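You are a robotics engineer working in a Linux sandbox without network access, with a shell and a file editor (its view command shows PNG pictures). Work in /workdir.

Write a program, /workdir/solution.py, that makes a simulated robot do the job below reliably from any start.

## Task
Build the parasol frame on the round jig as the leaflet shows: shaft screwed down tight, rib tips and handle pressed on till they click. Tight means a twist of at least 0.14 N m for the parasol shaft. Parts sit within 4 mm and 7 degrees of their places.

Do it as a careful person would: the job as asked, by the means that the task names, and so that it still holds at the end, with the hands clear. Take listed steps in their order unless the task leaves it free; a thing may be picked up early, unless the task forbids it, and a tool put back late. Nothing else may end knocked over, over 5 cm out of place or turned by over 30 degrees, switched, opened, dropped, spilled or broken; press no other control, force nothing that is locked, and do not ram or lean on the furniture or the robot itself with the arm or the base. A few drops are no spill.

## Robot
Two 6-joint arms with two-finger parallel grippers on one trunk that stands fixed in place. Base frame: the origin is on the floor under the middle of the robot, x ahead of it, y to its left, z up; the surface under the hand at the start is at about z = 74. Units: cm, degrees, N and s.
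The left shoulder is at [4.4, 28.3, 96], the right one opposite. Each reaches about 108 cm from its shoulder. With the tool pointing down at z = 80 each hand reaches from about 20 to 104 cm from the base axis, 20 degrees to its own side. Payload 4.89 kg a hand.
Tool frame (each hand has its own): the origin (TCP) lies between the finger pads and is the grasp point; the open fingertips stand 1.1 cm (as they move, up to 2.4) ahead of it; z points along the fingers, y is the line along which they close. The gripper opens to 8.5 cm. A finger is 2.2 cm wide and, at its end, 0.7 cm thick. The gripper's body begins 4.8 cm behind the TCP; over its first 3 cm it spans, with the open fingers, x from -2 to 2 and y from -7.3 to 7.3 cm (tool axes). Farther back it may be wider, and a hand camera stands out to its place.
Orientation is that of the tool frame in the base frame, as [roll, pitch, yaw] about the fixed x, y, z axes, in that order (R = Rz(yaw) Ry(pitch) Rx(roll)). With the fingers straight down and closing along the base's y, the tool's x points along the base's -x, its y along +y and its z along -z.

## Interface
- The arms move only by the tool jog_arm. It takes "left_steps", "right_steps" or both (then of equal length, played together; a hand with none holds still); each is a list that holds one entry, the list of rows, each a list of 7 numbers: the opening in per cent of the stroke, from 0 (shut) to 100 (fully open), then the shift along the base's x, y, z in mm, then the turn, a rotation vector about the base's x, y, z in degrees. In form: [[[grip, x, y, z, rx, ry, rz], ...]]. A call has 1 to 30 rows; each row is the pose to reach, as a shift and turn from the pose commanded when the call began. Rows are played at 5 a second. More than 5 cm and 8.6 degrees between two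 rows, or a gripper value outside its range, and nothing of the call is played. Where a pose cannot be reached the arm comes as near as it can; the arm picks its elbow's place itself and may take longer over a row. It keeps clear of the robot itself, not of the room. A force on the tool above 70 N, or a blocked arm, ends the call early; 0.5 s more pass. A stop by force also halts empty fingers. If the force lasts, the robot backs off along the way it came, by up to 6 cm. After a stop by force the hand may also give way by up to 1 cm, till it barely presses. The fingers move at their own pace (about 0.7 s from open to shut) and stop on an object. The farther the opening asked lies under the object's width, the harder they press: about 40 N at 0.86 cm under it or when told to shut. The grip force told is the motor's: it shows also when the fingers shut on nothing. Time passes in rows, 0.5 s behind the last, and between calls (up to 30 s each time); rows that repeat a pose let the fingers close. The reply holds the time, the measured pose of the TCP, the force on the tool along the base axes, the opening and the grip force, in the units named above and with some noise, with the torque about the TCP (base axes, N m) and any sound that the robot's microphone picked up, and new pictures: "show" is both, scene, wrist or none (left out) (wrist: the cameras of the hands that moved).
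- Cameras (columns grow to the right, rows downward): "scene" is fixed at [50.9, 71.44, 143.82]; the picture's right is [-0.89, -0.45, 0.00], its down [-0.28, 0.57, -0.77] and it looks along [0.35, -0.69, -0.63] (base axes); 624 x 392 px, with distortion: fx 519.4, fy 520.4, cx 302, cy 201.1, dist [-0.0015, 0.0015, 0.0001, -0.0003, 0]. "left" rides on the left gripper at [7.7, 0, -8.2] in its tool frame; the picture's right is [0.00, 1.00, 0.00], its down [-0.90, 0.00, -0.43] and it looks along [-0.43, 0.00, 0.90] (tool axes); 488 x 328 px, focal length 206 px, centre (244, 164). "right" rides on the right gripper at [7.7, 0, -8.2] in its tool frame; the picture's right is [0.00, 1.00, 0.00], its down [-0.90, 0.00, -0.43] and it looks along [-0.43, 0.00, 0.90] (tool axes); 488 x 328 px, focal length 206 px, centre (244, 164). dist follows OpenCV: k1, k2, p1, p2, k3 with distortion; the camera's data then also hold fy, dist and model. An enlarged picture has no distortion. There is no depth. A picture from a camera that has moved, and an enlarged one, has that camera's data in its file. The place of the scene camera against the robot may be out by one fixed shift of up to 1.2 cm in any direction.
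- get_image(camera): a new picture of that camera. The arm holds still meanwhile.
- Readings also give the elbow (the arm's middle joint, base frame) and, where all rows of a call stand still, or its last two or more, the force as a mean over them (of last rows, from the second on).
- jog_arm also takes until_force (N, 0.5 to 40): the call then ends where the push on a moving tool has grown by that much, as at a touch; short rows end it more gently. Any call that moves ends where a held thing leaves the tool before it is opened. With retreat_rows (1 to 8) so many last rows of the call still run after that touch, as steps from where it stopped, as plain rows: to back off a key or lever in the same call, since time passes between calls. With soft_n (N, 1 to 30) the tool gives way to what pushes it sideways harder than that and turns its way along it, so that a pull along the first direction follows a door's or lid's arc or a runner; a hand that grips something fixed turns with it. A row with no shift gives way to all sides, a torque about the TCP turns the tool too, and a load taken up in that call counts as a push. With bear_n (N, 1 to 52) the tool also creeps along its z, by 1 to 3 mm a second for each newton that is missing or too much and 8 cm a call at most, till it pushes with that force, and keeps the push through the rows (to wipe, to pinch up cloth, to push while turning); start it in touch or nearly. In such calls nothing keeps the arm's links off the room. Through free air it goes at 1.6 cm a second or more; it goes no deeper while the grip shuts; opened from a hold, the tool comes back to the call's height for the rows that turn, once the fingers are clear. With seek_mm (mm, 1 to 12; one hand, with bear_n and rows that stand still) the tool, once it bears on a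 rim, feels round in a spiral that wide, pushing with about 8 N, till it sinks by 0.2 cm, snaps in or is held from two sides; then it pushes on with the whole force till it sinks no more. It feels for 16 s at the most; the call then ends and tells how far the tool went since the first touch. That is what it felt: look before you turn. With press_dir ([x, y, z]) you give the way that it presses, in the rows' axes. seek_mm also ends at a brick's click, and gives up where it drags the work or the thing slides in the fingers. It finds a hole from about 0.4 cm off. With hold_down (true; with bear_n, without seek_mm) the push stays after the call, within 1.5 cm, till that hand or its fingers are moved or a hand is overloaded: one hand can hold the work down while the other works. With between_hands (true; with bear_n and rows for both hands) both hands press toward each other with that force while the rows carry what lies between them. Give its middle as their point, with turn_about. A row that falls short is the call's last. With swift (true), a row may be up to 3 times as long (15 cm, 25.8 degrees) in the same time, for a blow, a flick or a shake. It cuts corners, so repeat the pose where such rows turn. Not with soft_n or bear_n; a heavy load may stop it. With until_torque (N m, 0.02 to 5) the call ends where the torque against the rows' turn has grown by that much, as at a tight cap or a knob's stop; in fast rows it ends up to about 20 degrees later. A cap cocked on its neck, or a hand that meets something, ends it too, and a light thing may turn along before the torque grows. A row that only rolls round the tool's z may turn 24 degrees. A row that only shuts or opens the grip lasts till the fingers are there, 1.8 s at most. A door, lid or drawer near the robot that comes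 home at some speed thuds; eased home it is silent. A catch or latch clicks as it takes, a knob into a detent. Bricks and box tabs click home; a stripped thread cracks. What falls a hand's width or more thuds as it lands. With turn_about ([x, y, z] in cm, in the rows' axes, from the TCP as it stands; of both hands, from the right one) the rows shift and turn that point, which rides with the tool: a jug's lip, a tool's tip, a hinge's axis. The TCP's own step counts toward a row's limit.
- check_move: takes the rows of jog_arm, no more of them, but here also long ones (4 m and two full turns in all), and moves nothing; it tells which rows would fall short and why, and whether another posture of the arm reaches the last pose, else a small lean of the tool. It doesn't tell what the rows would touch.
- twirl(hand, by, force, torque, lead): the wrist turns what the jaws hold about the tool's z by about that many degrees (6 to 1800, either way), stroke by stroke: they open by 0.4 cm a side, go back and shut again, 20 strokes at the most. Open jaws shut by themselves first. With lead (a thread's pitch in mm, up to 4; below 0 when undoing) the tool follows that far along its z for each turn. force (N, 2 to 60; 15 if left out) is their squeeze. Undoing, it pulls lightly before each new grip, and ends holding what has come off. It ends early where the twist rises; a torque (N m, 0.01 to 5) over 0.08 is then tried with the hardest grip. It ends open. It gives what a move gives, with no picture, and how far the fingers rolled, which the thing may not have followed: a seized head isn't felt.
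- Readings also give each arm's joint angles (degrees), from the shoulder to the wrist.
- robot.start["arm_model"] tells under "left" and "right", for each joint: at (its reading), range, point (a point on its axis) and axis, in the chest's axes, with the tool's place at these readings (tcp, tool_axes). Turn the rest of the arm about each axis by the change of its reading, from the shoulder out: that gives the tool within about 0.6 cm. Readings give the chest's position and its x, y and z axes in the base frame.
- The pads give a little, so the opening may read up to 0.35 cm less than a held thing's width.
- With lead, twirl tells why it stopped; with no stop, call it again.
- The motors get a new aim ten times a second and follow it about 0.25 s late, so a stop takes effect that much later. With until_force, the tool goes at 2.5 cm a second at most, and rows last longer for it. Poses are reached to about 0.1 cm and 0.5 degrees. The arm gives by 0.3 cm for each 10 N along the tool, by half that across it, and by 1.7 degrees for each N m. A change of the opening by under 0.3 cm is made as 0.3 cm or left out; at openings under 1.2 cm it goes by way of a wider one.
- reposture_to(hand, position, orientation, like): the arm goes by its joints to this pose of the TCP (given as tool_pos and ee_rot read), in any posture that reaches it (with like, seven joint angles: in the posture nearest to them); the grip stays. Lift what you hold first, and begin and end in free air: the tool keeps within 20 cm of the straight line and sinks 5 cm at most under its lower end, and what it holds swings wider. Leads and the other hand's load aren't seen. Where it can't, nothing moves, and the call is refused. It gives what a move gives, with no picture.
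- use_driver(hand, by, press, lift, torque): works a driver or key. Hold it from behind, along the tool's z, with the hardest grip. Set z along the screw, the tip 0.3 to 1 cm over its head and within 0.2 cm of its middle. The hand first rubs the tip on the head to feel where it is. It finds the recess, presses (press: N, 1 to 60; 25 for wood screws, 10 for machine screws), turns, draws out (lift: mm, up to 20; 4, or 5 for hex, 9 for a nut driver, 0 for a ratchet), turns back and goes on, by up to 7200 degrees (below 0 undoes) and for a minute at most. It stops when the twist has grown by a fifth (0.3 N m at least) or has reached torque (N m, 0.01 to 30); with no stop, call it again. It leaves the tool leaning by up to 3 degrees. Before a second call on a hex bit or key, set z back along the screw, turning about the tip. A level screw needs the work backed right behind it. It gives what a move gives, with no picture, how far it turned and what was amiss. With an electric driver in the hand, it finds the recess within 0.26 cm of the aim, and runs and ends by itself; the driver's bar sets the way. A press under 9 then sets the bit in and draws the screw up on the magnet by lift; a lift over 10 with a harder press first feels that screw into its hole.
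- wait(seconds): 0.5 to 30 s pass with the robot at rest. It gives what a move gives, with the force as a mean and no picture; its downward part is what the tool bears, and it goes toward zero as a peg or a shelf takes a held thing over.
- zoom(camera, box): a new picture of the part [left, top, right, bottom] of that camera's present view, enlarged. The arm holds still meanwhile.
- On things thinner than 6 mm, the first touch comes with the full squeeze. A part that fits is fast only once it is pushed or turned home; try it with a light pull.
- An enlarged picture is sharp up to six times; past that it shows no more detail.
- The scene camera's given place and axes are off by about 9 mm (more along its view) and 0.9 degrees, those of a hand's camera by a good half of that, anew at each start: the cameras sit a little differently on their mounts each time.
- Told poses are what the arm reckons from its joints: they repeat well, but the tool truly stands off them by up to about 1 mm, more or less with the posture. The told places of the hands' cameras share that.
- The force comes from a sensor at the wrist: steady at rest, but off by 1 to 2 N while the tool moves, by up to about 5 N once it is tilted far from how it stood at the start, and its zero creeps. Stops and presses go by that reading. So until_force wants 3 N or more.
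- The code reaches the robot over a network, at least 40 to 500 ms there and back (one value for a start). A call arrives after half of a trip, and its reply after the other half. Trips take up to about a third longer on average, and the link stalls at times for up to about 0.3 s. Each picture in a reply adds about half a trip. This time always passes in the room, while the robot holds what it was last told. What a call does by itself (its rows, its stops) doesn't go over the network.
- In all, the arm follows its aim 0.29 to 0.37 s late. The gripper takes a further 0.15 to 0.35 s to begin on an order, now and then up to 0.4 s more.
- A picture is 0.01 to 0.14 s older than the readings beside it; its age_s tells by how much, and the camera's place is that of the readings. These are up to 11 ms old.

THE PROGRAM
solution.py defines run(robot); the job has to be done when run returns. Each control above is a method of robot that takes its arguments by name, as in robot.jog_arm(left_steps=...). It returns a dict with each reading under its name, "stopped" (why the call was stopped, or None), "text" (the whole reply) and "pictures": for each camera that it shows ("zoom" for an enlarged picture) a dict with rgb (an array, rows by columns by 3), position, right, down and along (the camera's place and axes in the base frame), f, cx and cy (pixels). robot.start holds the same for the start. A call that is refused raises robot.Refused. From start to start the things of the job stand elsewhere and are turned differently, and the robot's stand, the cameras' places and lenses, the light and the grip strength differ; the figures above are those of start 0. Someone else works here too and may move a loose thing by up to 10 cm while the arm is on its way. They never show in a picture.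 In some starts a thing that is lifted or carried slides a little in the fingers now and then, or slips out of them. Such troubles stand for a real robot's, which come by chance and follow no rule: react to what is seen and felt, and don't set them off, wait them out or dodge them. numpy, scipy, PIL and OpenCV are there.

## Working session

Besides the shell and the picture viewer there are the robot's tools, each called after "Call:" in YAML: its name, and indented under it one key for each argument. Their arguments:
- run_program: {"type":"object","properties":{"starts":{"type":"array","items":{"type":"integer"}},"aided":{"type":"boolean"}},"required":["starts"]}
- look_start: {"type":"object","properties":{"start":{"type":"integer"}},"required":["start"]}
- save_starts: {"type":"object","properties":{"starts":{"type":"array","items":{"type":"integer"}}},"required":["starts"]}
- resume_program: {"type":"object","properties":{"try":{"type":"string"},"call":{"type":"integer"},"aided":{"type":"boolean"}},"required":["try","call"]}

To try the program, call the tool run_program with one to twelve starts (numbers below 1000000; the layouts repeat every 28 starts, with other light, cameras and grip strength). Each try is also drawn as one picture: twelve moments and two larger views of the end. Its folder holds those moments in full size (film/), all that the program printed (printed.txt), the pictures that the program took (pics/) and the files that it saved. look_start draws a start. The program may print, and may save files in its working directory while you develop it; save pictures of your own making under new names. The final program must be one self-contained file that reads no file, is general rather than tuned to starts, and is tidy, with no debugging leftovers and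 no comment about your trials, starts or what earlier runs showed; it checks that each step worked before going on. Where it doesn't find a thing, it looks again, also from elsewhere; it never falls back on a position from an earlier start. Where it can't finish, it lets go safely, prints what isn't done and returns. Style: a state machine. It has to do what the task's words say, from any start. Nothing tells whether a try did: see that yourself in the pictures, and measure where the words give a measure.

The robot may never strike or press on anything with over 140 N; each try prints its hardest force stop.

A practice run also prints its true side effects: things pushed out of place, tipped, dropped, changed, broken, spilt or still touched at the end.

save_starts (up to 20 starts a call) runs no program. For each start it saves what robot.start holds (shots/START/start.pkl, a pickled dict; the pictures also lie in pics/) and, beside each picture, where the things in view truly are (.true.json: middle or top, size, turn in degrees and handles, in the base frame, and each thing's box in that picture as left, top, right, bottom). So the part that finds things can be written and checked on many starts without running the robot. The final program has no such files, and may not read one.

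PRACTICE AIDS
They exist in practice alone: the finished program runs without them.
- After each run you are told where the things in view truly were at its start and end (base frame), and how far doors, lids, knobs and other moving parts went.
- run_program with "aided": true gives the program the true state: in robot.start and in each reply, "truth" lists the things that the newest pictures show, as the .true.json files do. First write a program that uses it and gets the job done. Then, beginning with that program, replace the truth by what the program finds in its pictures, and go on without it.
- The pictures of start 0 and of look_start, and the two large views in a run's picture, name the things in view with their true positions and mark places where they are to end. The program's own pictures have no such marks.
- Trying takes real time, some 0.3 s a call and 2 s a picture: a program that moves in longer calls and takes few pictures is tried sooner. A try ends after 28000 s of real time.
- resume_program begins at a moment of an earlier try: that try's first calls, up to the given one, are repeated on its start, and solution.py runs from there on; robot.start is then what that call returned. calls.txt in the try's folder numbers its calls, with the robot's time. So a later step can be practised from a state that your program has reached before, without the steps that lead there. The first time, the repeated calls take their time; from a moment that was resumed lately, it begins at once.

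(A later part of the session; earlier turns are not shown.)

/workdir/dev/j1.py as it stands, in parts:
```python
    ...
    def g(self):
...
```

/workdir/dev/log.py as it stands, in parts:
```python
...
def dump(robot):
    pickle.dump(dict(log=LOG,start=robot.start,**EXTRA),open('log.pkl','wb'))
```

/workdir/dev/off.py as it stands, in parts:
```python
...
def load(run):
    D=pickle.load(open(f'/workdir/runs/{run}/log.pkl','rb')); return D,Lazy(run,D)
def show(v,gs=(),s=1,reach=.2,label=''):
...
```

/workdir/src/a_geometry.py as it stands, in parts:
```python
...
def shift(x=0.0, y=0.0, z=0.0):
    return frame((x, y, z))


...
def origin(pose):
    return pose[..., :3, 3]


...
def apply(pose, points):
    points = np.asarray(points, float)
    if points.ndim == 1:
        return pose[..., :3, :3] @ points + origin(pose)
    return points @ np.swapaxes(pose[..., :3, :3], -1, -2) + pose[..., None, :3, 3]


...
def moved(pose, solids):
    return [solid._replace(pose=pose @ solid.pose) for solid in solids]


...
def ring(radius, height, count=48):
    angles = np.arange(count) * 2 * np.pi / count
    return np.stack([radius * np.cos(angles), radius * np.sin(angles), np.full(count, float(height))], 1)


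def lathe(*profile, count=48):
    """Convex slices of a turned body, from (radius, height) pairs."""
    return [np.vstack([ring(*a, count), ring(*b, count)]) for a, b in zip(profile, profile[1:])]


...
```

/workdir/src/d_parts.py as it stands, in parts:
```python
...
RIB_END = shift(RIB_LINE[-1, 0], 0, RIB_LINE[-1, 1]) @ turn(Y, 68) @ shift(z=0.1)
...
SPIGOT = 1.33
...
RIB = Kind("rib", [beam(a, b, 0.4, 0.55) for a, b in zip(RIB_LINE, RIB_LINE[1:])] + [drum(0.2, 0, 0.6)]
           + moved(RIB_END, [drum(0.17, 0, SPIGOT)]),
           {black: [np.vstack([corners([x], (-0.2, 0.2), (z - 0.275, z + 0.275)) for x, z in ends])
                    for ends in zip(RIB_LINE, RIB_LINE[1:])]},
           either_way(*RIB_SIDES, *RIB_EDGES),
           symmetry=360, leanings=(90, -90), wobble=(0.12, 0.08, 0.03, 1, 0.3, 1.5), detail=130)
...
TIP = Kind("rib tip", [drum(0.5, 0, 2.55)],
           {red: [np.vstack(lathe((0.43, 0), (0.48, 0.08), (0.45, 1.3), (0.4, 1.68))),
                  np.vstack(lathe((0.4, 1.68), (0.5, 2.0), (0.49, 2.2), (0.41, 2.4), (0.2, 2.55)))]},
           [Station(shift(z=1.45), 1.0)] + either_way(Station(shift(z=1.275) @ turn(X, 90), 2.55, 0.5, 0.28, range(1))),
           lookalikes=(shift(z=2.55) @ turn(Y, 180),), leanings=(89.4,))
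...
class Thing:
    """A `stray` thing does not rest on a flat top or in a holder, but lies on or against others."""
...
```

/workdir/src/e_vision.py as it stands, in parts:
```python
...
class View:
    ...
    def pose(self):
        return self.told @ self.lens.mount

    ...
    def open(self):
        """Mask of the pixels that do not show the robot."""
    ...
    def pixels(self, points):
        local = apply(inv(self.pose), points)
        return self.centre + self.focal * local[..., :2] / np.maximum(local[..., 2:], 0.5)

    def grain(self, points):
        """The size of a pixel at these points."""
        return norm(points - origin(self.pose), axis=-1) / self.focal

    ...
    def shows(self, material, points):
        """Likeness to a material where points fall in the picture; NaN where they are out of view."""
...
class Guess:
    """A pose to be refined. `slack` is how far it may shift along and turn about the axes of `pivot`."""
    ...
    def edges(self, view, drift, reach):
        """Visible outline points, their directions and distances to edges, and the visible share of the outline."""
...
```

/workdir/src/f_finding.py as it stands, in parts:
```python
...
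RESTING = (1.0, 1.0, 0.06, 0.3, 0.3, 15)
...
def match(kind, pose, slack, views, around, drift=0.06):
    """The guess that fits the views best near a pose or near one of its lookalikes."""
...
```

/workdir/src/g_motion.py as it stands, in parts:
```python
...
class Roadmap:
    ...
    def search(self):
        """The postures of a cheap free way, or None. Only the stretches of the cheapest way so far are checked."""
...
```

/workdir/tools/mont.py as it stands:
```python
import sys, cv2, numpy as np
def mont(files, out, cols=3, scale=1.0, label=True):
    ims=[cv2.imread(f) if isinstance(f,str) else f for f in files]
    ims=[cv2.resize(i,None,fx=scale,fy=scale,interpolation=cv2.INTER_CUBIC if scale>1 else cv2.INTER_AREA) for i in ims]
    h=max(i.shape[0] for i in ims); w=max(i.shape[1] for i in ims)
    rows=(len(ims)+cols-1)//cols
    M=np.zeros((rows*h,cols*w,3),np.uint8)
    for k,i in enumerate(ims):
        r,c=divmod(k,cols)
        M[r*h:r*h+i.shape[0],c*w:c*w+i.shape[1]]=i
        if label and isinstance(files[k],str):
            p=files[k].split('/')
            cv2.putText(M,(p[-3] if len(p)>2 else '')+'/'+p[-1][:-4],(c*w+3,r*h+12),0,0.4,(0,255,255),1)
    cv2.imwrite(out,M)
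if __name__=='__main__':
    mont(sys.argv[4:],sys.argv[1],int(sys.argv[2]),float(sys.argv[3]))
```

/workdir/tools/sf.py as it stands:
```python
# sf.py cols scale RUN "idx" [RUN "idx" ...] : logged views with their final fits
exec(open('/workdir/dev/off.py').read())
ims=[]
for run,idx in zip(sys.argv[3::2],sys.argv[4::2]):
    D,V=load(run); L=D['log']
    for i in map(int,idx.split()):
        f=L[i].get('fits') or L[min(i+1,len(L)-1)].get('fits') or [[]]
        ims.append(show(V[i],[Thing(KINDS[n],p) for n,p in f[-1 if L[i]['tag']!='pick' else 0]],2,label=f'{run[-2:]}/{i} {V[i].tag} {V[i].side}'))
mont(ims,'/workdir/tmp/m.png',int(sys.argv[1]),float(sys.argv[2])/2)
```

View /workdir/tmp/m.png

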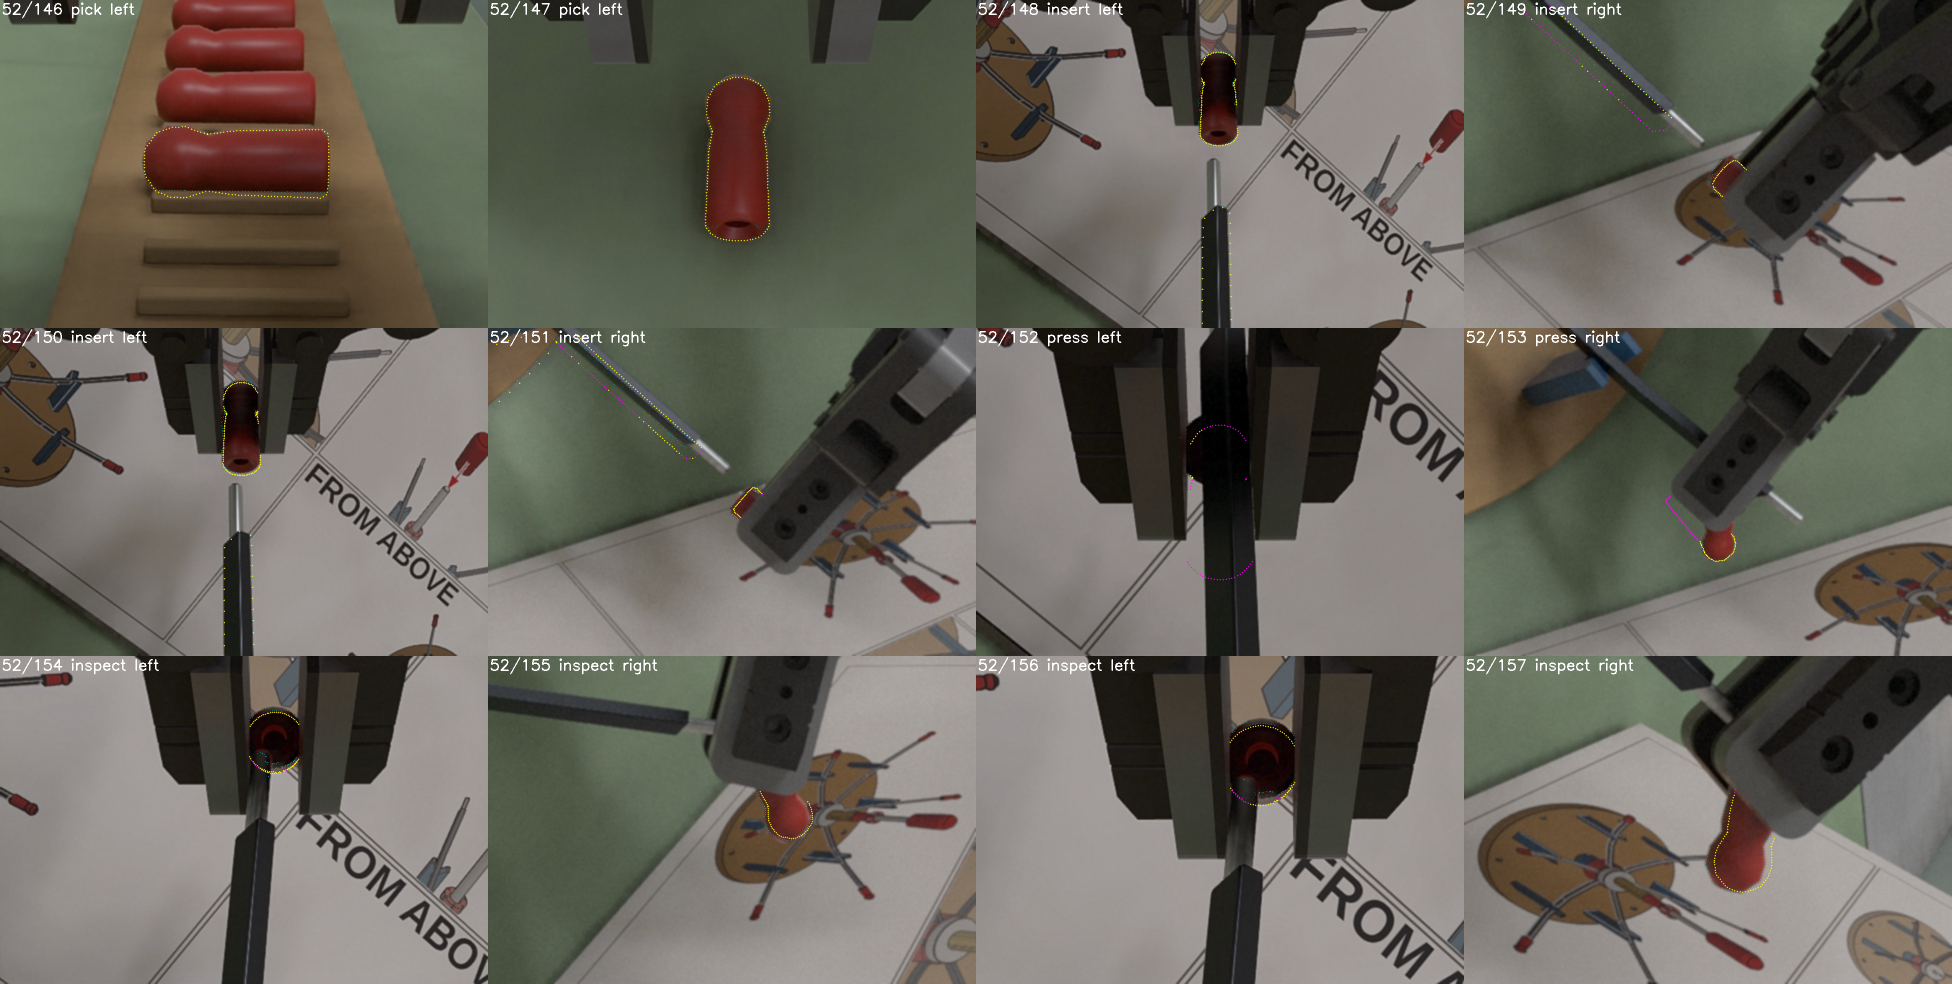

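```bash
cd /workdir && grep -v "^     \|fit " runs/028_start75/trace.txt | sed 's/  */ /g' | tail -n +12 | head -90 | cut -c1-140 | grep -v "^PLAN\|^RECOVER\|leaflet"
```

```text
 leg right rib w 0.4 c 0 lean 20.0 20.0 [70.08 23.14 75.28] [ 88.7 -13.08 77.74]
PICK call 93 t 250.8
HOVER call 101 t 276.1
 hold d [-0. -0. -0. 0.14 -0.08 0.06]
INSERT call 106 t 300.4
 hold d [-0.01 0.02 0.04 0.11 0.28 -0. ]
CHECK call 112 t 320.1
 leg right rib w 0.4 c 0 lean 10.0 10.0 [69.29 17. 75.28] [ 88.7 -14.86 77.74]
PICK call 116 t 323.9
HOVER call 123 t 343.9
 hold d [-0.01 -0.01 0.01 0.12 0.19 -0.01]
INSERT call 128 t 368.4
 hold d [-0. 0.02 0.01 0.08 0.1 0.04]
CHECK call 134 t 388.8
 leg right rib w 0.4 c 0 lean 0.0 0.0 [68.48 10.84 75.3 ] [ 85.61 -14.86 77.74]
PICK call 138 t 392.6
HOVER call 145 t 415.8
 hold d [-0. 0.02 0.01 -0.23 0.35 -0.17]
INSERT call 150 t 435.7
 hold d [-0. -0.01 0.01 -0.05 0.35 0. ]
CHECK call 160 t 462.5
 leg right rib w 0.4 c 0 lean 0.0 0.0 [68.92 13.95 75.3 ] [ 85.61 -13.08 77.74]
PICK call 164 t 466.3
HOVER call 171 t 485.1
 hold d [ 0.01 0. -1.33 0.03 -0.12 -0. ]
HOVER call 176 t 505.4
 hold d [-0.02 -0.02 0.02 -0.05 0.24 0.07]
INSERT call 183 t 531.8
 hold d [-0.02 -0.02 0.03 0.05 0.23 -0. ]
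 !! the rib has left the fingers
SURVEY call 194 t 559.1
 found rib (array([ 87.24, -23.38, 80.45]), 'stray', np.float64(6.0))
 found rib (array([ 87.24, -23.39, 80.45]), 'stray', np.float64(6.0))
 leg right rib w 0.4 c 3.0 lean 36.0 40.0 [ 87.66 -15.62 78.4 ] [ 87.15 -12.19 77.74]
PICK call 239 t 643.0
HOVER call 246 t 692.7
 hold d [-0.01 -0.01 0.03 0.17 0.2 -0.16]
INSERT call 252 t 713.7
 hold d [-0.02 0.03 0.04 -0.01 0.03 0.04]
CHECK call 258 t 733.1
 leg right rib w 0.4 c 0 lean 6.0 0.0 [ 87.66 -15.62 78.41] [ 87.16 -15.75 77.74]
PICK call 262 t 736.9
 !! the rib is not where it was seen
SURVEY call 266 t 750.4
 found rib None
 !! a rib is not in sight
SURVEY call 307 t 818.9
 found rib None
 leg right rib w 0.4 c 0 lean 10.0 10.0 [69.75 20.02 75.27] [ 85.61 -13.08 77.74]
PICK call 349 t 914.2
HOVER call 354 t 957.5
 hold d [ 0. 0. -0.02 0.05 -0.21 -0.19]
INSERT call 359 t 980.3
 hold d [-0. -0.02 0.02 0.06 0.13 -0.1 ]
CHECK call 366 t 1002.8
 !! a rib is not in sight
SURVEY call 370 t 1006.6
 found rib (array([98.99, -4.56, 80.65]), 'stray', np.float64(105.0))
 leg left rib w 0.4 c 0.3 lean 40.0 40.0 [95.16 -1.12 86.82] [95.16 -1.12 86.82]
PICK call 412 t 1077.5
 leg left rib w 0.4 c 0.3 lean 40.0 40.0 [94.39 -2.04 86.83] [94.39 -2.04 86.83]
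PICK call 415 t 1115.3
 leg left rib w 0.4 c 0.3 lean 40.0 40.0 [94.72 -1.7 86.81] [94.72 -1.7 86.81]
PICK call 418 t 1126.3
 !! the fingers closed to 0.00 cm on the rib, which is 0.4 cm wide
SURVEY call 424 t 1139.8
 found rib (array([100.08, -3.64, 80.18]), 'stray', np.float64(92.0))
 leg left rib w 0.4 c 0.4 lean 46.0 46.0 [101.95 -9.48 74.98] [101.95 -9.48 74.98]
PICK call 468 t 1218.0
```

View /workdir/runs/028_start75/film.png

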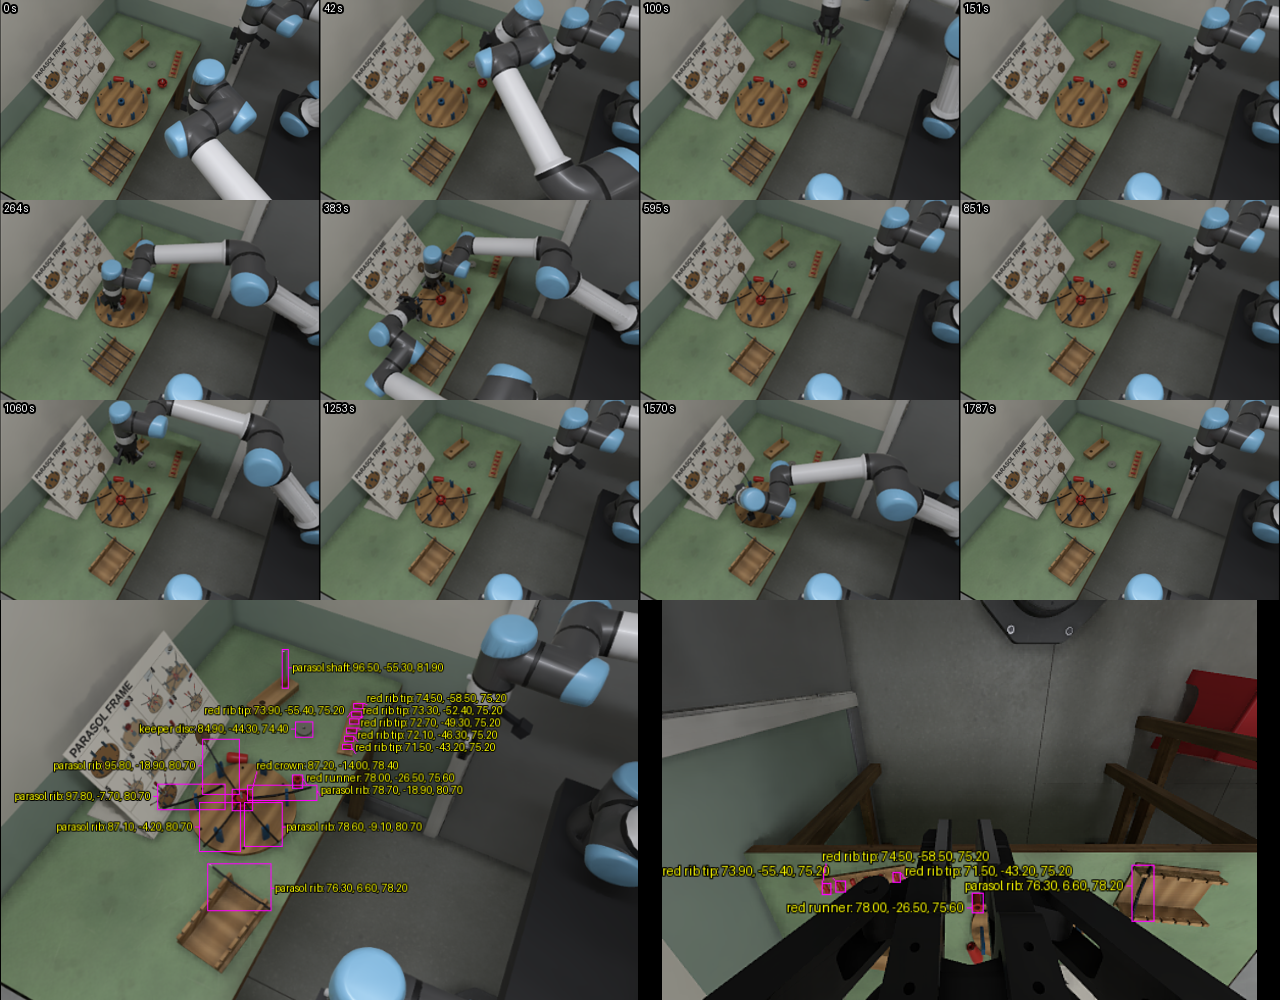

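```bash
cd /workdir && tools/tr 028_start75 146 196 | cut -c1-135; OMP_NUM_THREADS=1 python3 tools/sf.py 4 1 028_start75 "$(tools/tr 028_start75 159 194 | grep -o 'pic [0-9]*' | cut -d' ' -f2 | tr '\n' ' ')"
```

```text
 146 r 8 uf [77.77 1.44 84.35] F [-.1 .0 -.4] w .42 43.0
 147 r 23 uf [81.46 -17.25 86.18] F [-.2 -.4 -.1] w .42 43.3
 148 zoom right pic 54
 149 l 19 [70.43 -2.17 93.1] F [.3 1.5 -1.4] w 1.52 .1
 150 zoom left pic 55
 fit rib sup .90 seen 1.47 d [-. .02 .01 -.23 .35 -.17]
 fit rib sup .92 seen 1.46 d [ .2 .02 -.08 -.41 .11 -.2 ]
 fit rib sup .93 seen 1.46 d [ .02 . -. -.4 -.03 -.12]
 hold d [-. .02 .01 -.23 .35 -.17]
INSERT call 150 t 435.7
 151 l 19 [42.01 29.93 106.03] F [-.3 .1 .0] w 1.52 .1
 152 r 6 uf [81.46 -17.23 82.1] F [.0 .0 .3] w .42 43.8
 153 zoom right pic 56
 154 l 19 [71.8 -1.41 89.04] F [.2 1.5 -1.8] w 1.52 .1
 155 zoom left pic 57
 fit rib sup .77 seen .85 d [-. -.01 .01 -.05 .35 . ]
 fit jig sup .57 seen .40 d [ . -. . . . .]
 fit crown sup .41 seen .41 d [ . -.01 .01 .04 .02 -.05]
 fit rib sup .80 seen .83 d [ .27 -.01 -.02 -.13 -.08 -.01]
 fit rib sup .81 seen .83 d [ .06 -.01 .03 -.12 -.02 -.05]
 hold d [-. -.01 .01 -.05 .35 . ]
 156 r 21 uf [81.48 -17.27 80.83] F [-.7 -.1 1.6] w .42 43.4 stopped in row 15 (right hand): the force on the tool changed by as mu
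 157 r 5 uf [81.47 -17.28 82.09] F [.2 .0 .0] w .42 42.9
 158 r 3 [81.49 -17.24 82.1] F [.0 .3 -.1] w .42 43.5
 159 r 3 [81.55 -17.2 82.2] F [-.4 .1 .1] w .42 43.1
 160 r 21 uf [81.59 -17.25 80.27] F [-.3 .4 .9] w .42 43.2 stopped in row 20 (right hand): the force on the tool changed by as mu
CHECK call 160 t 462.5
 161 r 3 [81.59 -17.25 80.27] F [-.2 .2 .5] w 1.29 .1
 162 r 7 [81.57 -17.24 84.47] F [-.2 -.1 -.3] w 1.29 .0
 163 zoom left pic 58
 164 zoom right pic 59
 fit rib sup .86 seen 1.64 d [-.02 -.01 -.07 -.23 -.34 .1 ]
PLAN call 164 t 466.3
 leg right rib w .4 c 0 lean .0 .0 [68.92 13.95 75.3 ] [ 85.61 -13.08 77.74]
PICK call 164 t 466.3
 165 l 19 [41.96 30.06 106.02] F [-.2 .1 -.3] w 1.52 .0
 166 r 10 [82.21 -7.6 86.01] F [.3 .1 -.3] w 1.29 .1
 167 r 11 [73.68 13.31 81.93] F [.2 -.2 .0] w 1.29 .0
 168 zoom right pic 60
 fit rib sup .93 seen .72 d [ .08 -.2 . -.01 . .41]
 169 r 12 uf [73.77 13.13 77.75] F [-.3 -.3 .1] w 1.29 .0
 170 r 3 [73.77 13.13 77.75] F [-.2 -.2 .1] w .34 43.4
 171 r 9 uf [73.79 13.13 81.24] F [-.1 .0 -.3] w .42 44.4
HOVER call 171 t 485.1
 172 r 17 uf [76.5 4.57 82.87] F [-.1 .0 -.2] w .42 43.1
 173 r 15 uf [81.43 -10.58 86.07] F [.1 -.2 .0] w .42 43.9
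 174 zoom right pic 61
 175 l 28 [77.64 2.09 91.49] F [.4 .8 -.9] w 1.52 .1
 176 zoom left pic 62
 fit rib sup .41 seen 1.07 d [-. -.02 -. .06 .01 -. ]
 fit rib sup .43 seen 1.10 d [-.14 -.01 .28 .12 3.23 .03]
 fit rib sup .80 seen 1.28 d [-. . -.04 .02 -.01 -.01]
 hold d [ .01 . -1.33 .03 -.12 -. ]
PLAN call 176 t 505.4
HOVER call 176 t 505.4
 177 l 28 [42.0 29.94 106.05] F [.1 .2 .1] w 1.52 .1
 178 r 30 uf [86.58 -19.39 87.27] F [-.2 .5 -.4] w .42 44.2
 179 r 7 uf [87.13 -20.58 87.43] F [-.4 .0 .1] w .42 43.6
 180 zoom right pic 63
 181 l 19 [62.86 -9.05 97.16] F [-.6 1.0 -1.3] w 1.52 .0
 182 l 9 [68.56 -19.55 92.25] F [-1.2 .7 -1.6] w 1.52 .0
 183 zoom left pic 64
 fit rib sup .85 seen 1.43 d [-.02 -.02 .02 -.05 .24 .07]
 fit rib sup .85 seen 1.44 d [-.13 -.03 .03 -.08 .32 .05]
 fit rib sup .84 seen 1.44 d [-.01 -.01 . -.06 .01 .03]
 hold d [-.02 -.02 .02 -.05 .24 .07]
INSERT call 183 t 531.8
 184 l 10 [75.83 -2.56 93.05] F [-1.1 .6 -.8] w 1.52 .1
 185 l 18 [41.98 30.0 105.99] F [-.3 .3 .0] w 1.52 .1
 186 r 6 uf [87.25 -20.64 83.46] F [-.5 .1 .2] w .42 44.0
 187 zoom right pic 65
 188 l 20 [64.45 -14.61 88.53] F [-.5 .5 -1.4] w 1.52 .0
 189 l 8 [68.68 -18.22 88.38] F [-.8 1.1 -1.8] w 1.52 .1
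 190 zoom left pic 66
 fit rib sup .82 seen 1.14 d [-.02 -.02 .03 .05 .23 -. ]
 fit jig sup .76 seen .30 d [-. -. . . . .]
 fit crown sup .86 seen .81 d [-.01 .01 . -.16 -.12 .5 ]
 fit rib sup .83 seen 1.15 d [-.09 -.02 .04 .1 .37 .01]
 fit rib sup .83 seen 1.15 d [ .04 . -.01 .11 -.01 -. ]
 hold d [-.02 -.02 .03 .05 .23 -. ]
 191 r 3 [87.19 -20.53 83.35] F [-.2 -.3 .0] w .42 44.0
 192 r 3 [87.19 -20.53 83.46] F [-.1 -.1 -.4] w .42 43.8
 193 r 21 uf [87.16 -20.51 81.99] F [-.4 -.1 1.4] w .0 38.2 stopped in row 16 (right hand): the force on the tool changed by as mu
 !! the rib has left the fingers
RECOVER call 193 t 557.4
 194 r 3 [87.18 -20.56 81.92] F [-.3 .3 -.2] w .99 .0
SURVEY call 194 t 559.1
 195 r 19 [42.0 -30.0 106.02] F [.3 -.1 .2] w .99 .1
 196 l 20 [81.66 -6.41 87.89] F [-1.4 .1 -.6] w 1.52 .0
```

View /workdir/tmp/m.png

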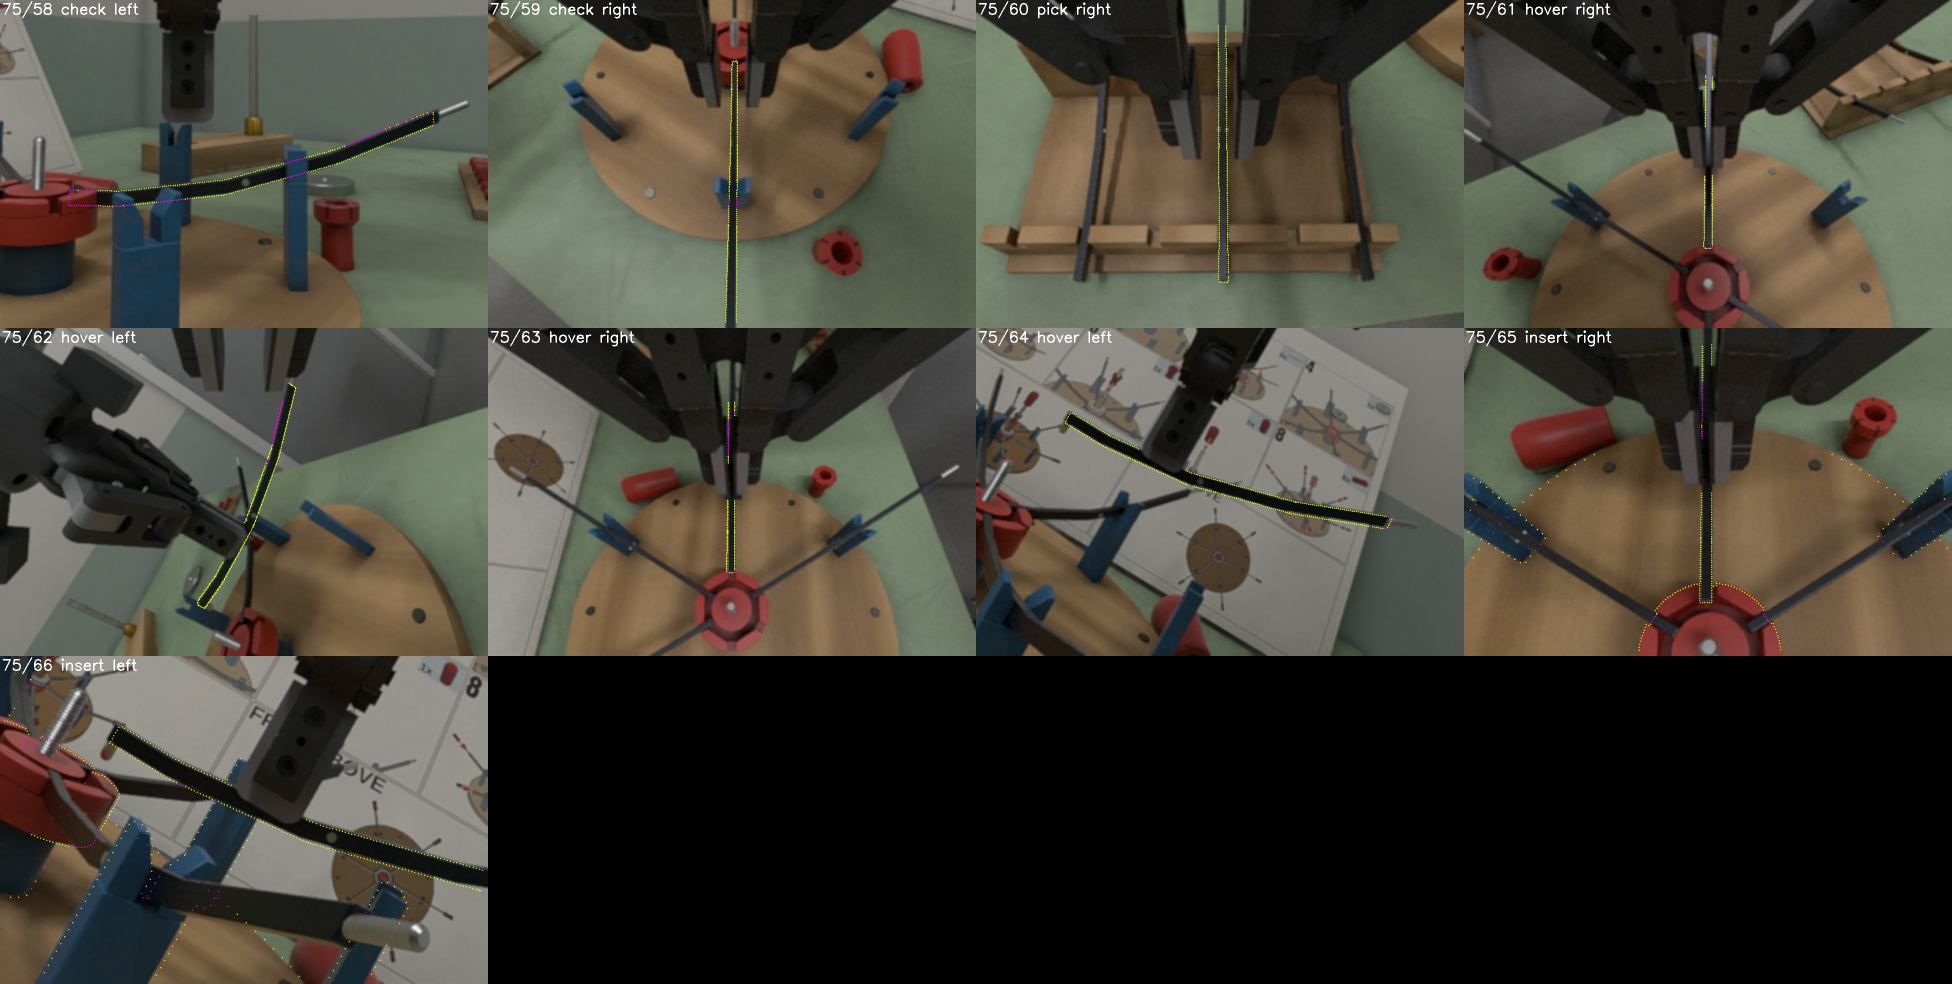

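```bash
cd /workdir && cat > tmp/d5.py <<'E'
exec(open('/workdir/dev/off.py').read())
run=sys.argv[1]; a,b=int(sys.argv[2]),int(sys.argv[3]); m=np.array(eval(sys.argv[4]),float)
D,L=load(run)
idx=[i for i,l in enumerate(D['log']) if a<l['call']<=b]
vs=[(i,L[i]) for i in idx]
vs=[(i,v) for i,v in vs if np.isfinite(v.shows(green,m+ring(3,0,8))).mean()>.7]
vs.sort(key=lambda x:x[1].grain(m))
mont([show(v,[],2,label=f'{i} {v.tag} {v.call}') for i,v in vs[:int(sys.argv[5])]],'/workdir/tmp/m.png',3,.62)
E
OMP_NUM_THREADS=1 python3 tmp/d5.py 028_start75 194 240 "97.8,-7.7,80.7" 6
```

```text
(no output)
```

View /workdir/tmp/m.png

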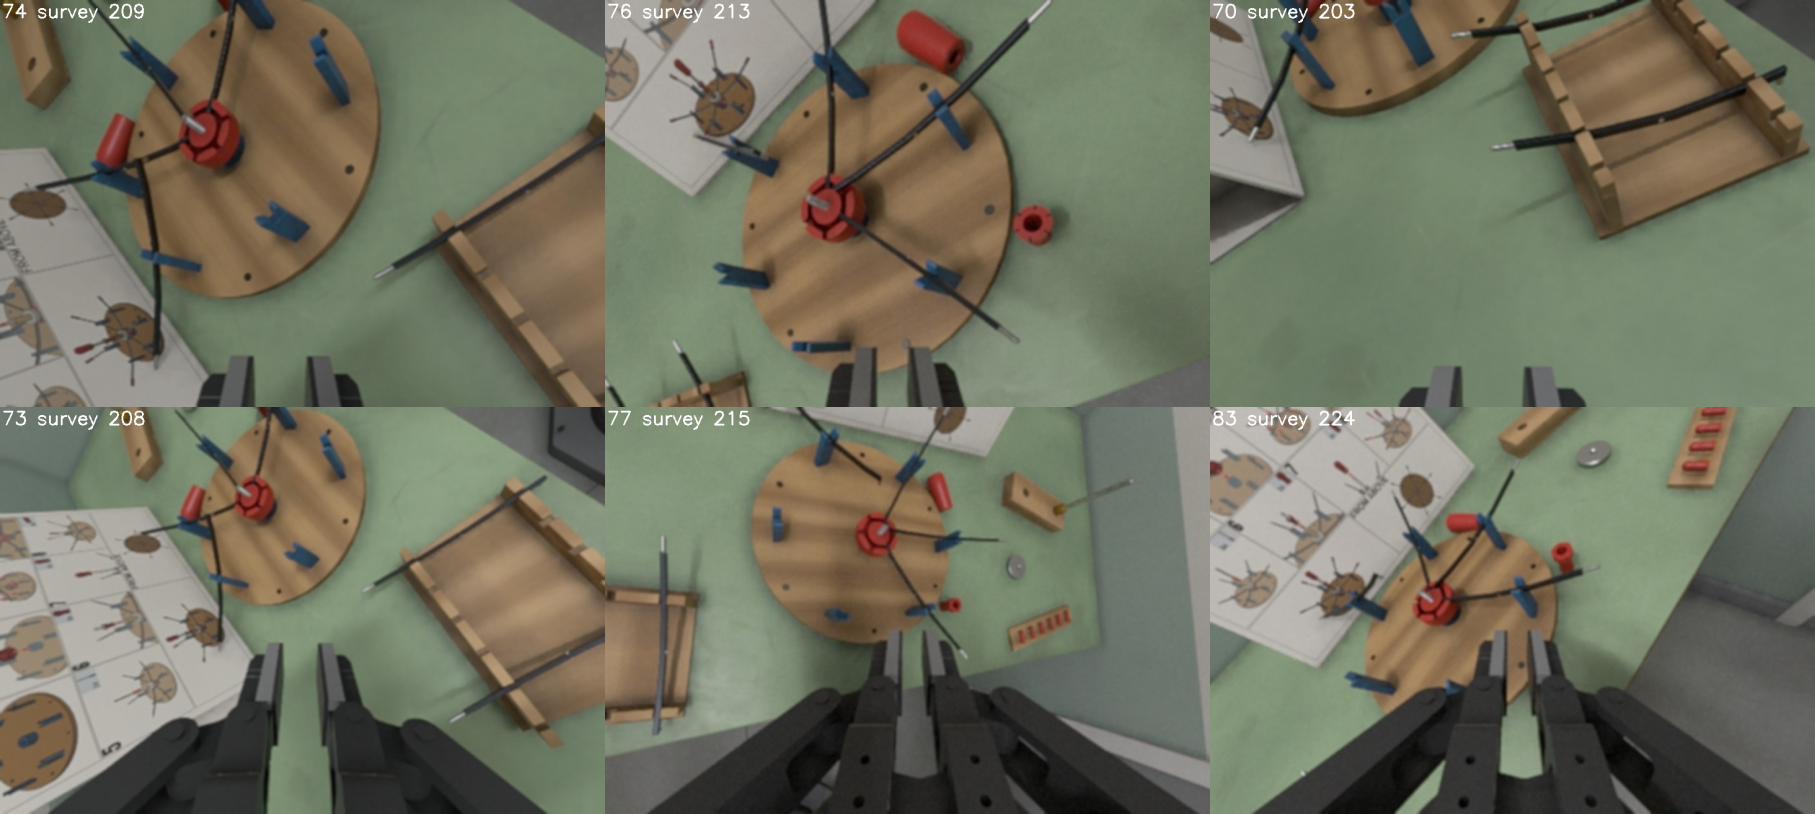

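```bash
cd /workdir && cat > tmp/st.py <<'E'
import re,glob,sys,collections,pickle
st=collections.defaultdict(collections.Counter); cases=[]
for f in sorted(glob.glob(sys.argv[1])):
    L=open(f).read().split('\n'); kind=None; i=0
    while i<len(L):
        m=re.match(r'  leg (\w+) (.*?) w ',L[i])
        if m: kind=m.group(2); side=m.group(1)
        if L[i].startswith('INSERT'):
            j=i+1; n=0; pics=[]; seen=False
            while j<len(L) and not re.match('[A-Z]',L[j]):
                if 'hold d' in L[j]: seen=True
                m=re.match(r'     \d+ [lr] (\d+) uf',L[j])
                if m and seen and int(m.group(1))>=15 and kind!='runner' and kind !='handle': n+=1
                m=re.search(r'pic (\d+)',L[j])
                if m: pics.append(int(m.group(1)))
                j+=1
            st[kind][n]+=1
            if kind=='rib tip' and n: cases.append((f.split('/')[1],pics,n,side))
        i+=1
for k,v in st.items(): print(k,sorted(v.items()))
print([c for c in cases if c[2]>1]); pickle.dump(cases,open('tmp/tipcases.pkl','wb'))
E
python3 tmp/st.py 'runs/02[578]_*/trace.txt'
```

```text
crown [(1, 36), (7, 7)]
rib [(1, 198), (2, 4), (3, 6), (4, 7), (5, 1), (6, 1), (7, 8)]
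keeper disc [(0, 1), (1, 34)]
shaft [(1, 34)]
runner [(0, 36)]
handle [(0, 33)]
rib tip [(0, 5), (1, 193), (2, 1), (6, 1)]
[('028_start52', [148, 149, 150, 151], 6, 'left'), ('028_start76', [141, 142], 2, 'right')]
```

```bash
cd /workdir && grep -n "def lathe" -A8 src/a_geometry.py; cat > tmp/d6.py <<'E'
exec(open('/workdir/dev/off.py').read())
from dataclasses import replace
cases=pickle.load(open('/workdir/tmp/tipcases.pkl','rb'))
R=float(sys.argv[1]); mat=eval(sys.argv[2])
SP=replace(RIB,shapes={mat:[apply(RIB_END,p) for p in lathe((R,0.1),(R,SPIGOT-.05))]},detail=60)
last=None; rows=[]; ims=[]
for run,pics,n,side in cases[::3]+[c for c in cases if c[2]>1]:
    if run!=last: D,V=load(run); last=run
    L=D['log']; f=dict(L[pics[1]]['fits'][-1]); out=[]
    for i in pics[:2]:
        v=V[i]; g=Guess(SP,f['rib'],RESTING,around=moved(f['rib tip'],TIP.solids))
        P,F,O,s=g.edges(v,np.zeros(3),.2)
        E=f['rib']@RIB_END; Fl=F@E[:3,:3]; ax=np.abs(Fl[:,:2]).mean(0).argmax() if len(P) else 0
        a=Fl[:,ax]>.5; b=Fl[:,ax]<-.5; e=Fl[:,2]>.6
        out+=[ax,s]+[np.nanmedian(O[m]) if np.isfinite(O[m]).any() else np.nan for m in(a,b,e)]
        if len(ims)<24 and len(rows)%5==0:
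            im=show(v,[g],2); c=(v.pixels(origin(E@shift(z=.6)))*2).astype(int)
            if v.pose[2,1]>0: c=np.array([976,656])-c
            c=np.clip(c,110,[866,546]); ims.append(im[c[1]-110:c[1]+110,c[0]-110:c[0]+110])
    rows.append(out)
rows=np.array(rows); print(np.nanmedian(rows,0)); print(np.nanstd(rows,0)); print(np.isnan(rows).mean(0)); print(rows[-2:])
mont(ims,'/workdir/tmp/m.png',8,1)
E
OMP_NUM_THREADS=1 timeout 500 python3 tmp/d6.py .14 mirror
```

```text
144:def lathe(*profile, count=48):
145-    """Convex slices of a turned body, from (radius, height) pairs."""
146-    return [np.vstack([ring(*a, count), ring(*b, count)]) for a, b in zip(profile, profile[1:])]
147-
148-
149-def vertices(solid):
150-    if solid.radius:
151-        rim = lathe((solid.radius, -solid.half[2]), (solid.radius, solid.half[2]), count=16)[0]
152-        return apply(solid.pose, rim + np.sign(rim) * solid.half * [1, 1, 0])
[ 1.    1.   -0.06 -0.05 -0.    0.    1.   -0.05 -0.01 -0.05]
[0.26 0.   0.07 0.07 0.08 0.46 0.   0.09 0.07 0.08]
[0.   0.   0.   0.   0.01 0.   0.   0.   0.   0.  ]
[[ 0.    1.   -0.06 -0.11  0.03  1.    1.    0.23  0.02  0.04]
 [ 1.    1.   -0.08 -0.03  0.04  1.    1.   -0.13 -0.02 -0.12]]
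```

View /workdir/tmp/m.png

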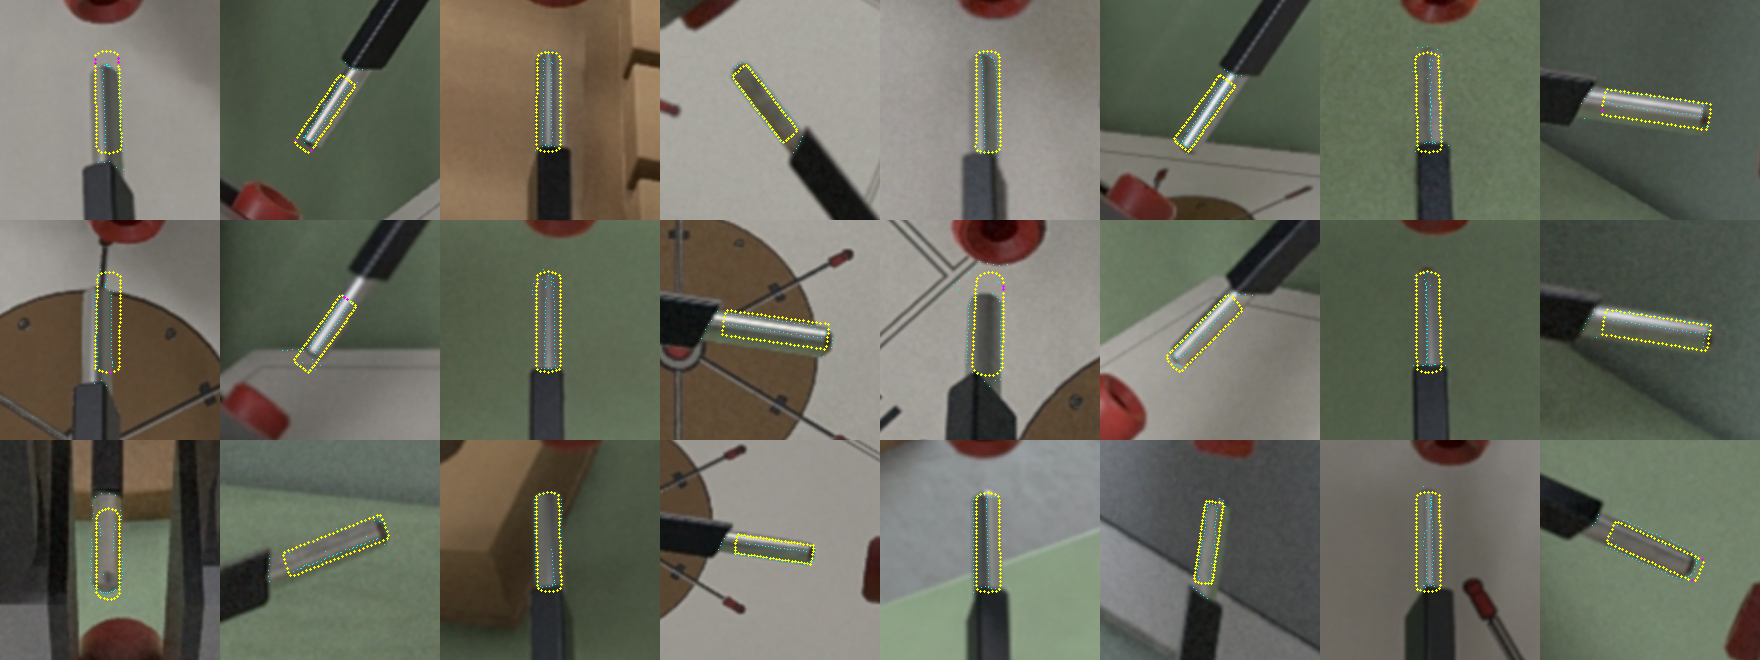

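```bash
cd /workdir && cat > tmp/d7.py <<'E'
exec(open('/workdir/dev/off.py').read())
from dataclasses import replace
SP=replace(RIB,shapes={**RIB.shapes,mirror:[apply(RIB_END,p) for p in lathe((.15,0.1),(.15,SPIGOT-.05))]})
ims=[]
for run,pics in(('028_start52',[148,149]),('028_start52',[150,151]),('028_start76',[141,142]),('027_start120',[143,144])):
    D,V=load(run); L=D['log']; f=dict(L[pics[1]]['fits'][-1])
    for i in pics:
        v=V[i]; im=show(v,[Thing(SP,f['rib']),Thing(TIP,f['rib tip'])],3,reach=.4); c=(v.pixels(origin(f['rib']@RIB_END@shift(z=.3)))*3).astype(int)
        if v.pose[2,1]>0: c=np.array([1464,984])-c
        c=np.clip(c,240,[1464-240,984-240]); ims.append(im[c[1]-240:c[1]+240,c[0]-240:c[0]+240])
mont(ims,'/workdir/tmp/m.png',4,1)
E
OMP_NUM_THREADS=1 timeout 500 python3 tmp/d7.py
```

```text
(no output)
```

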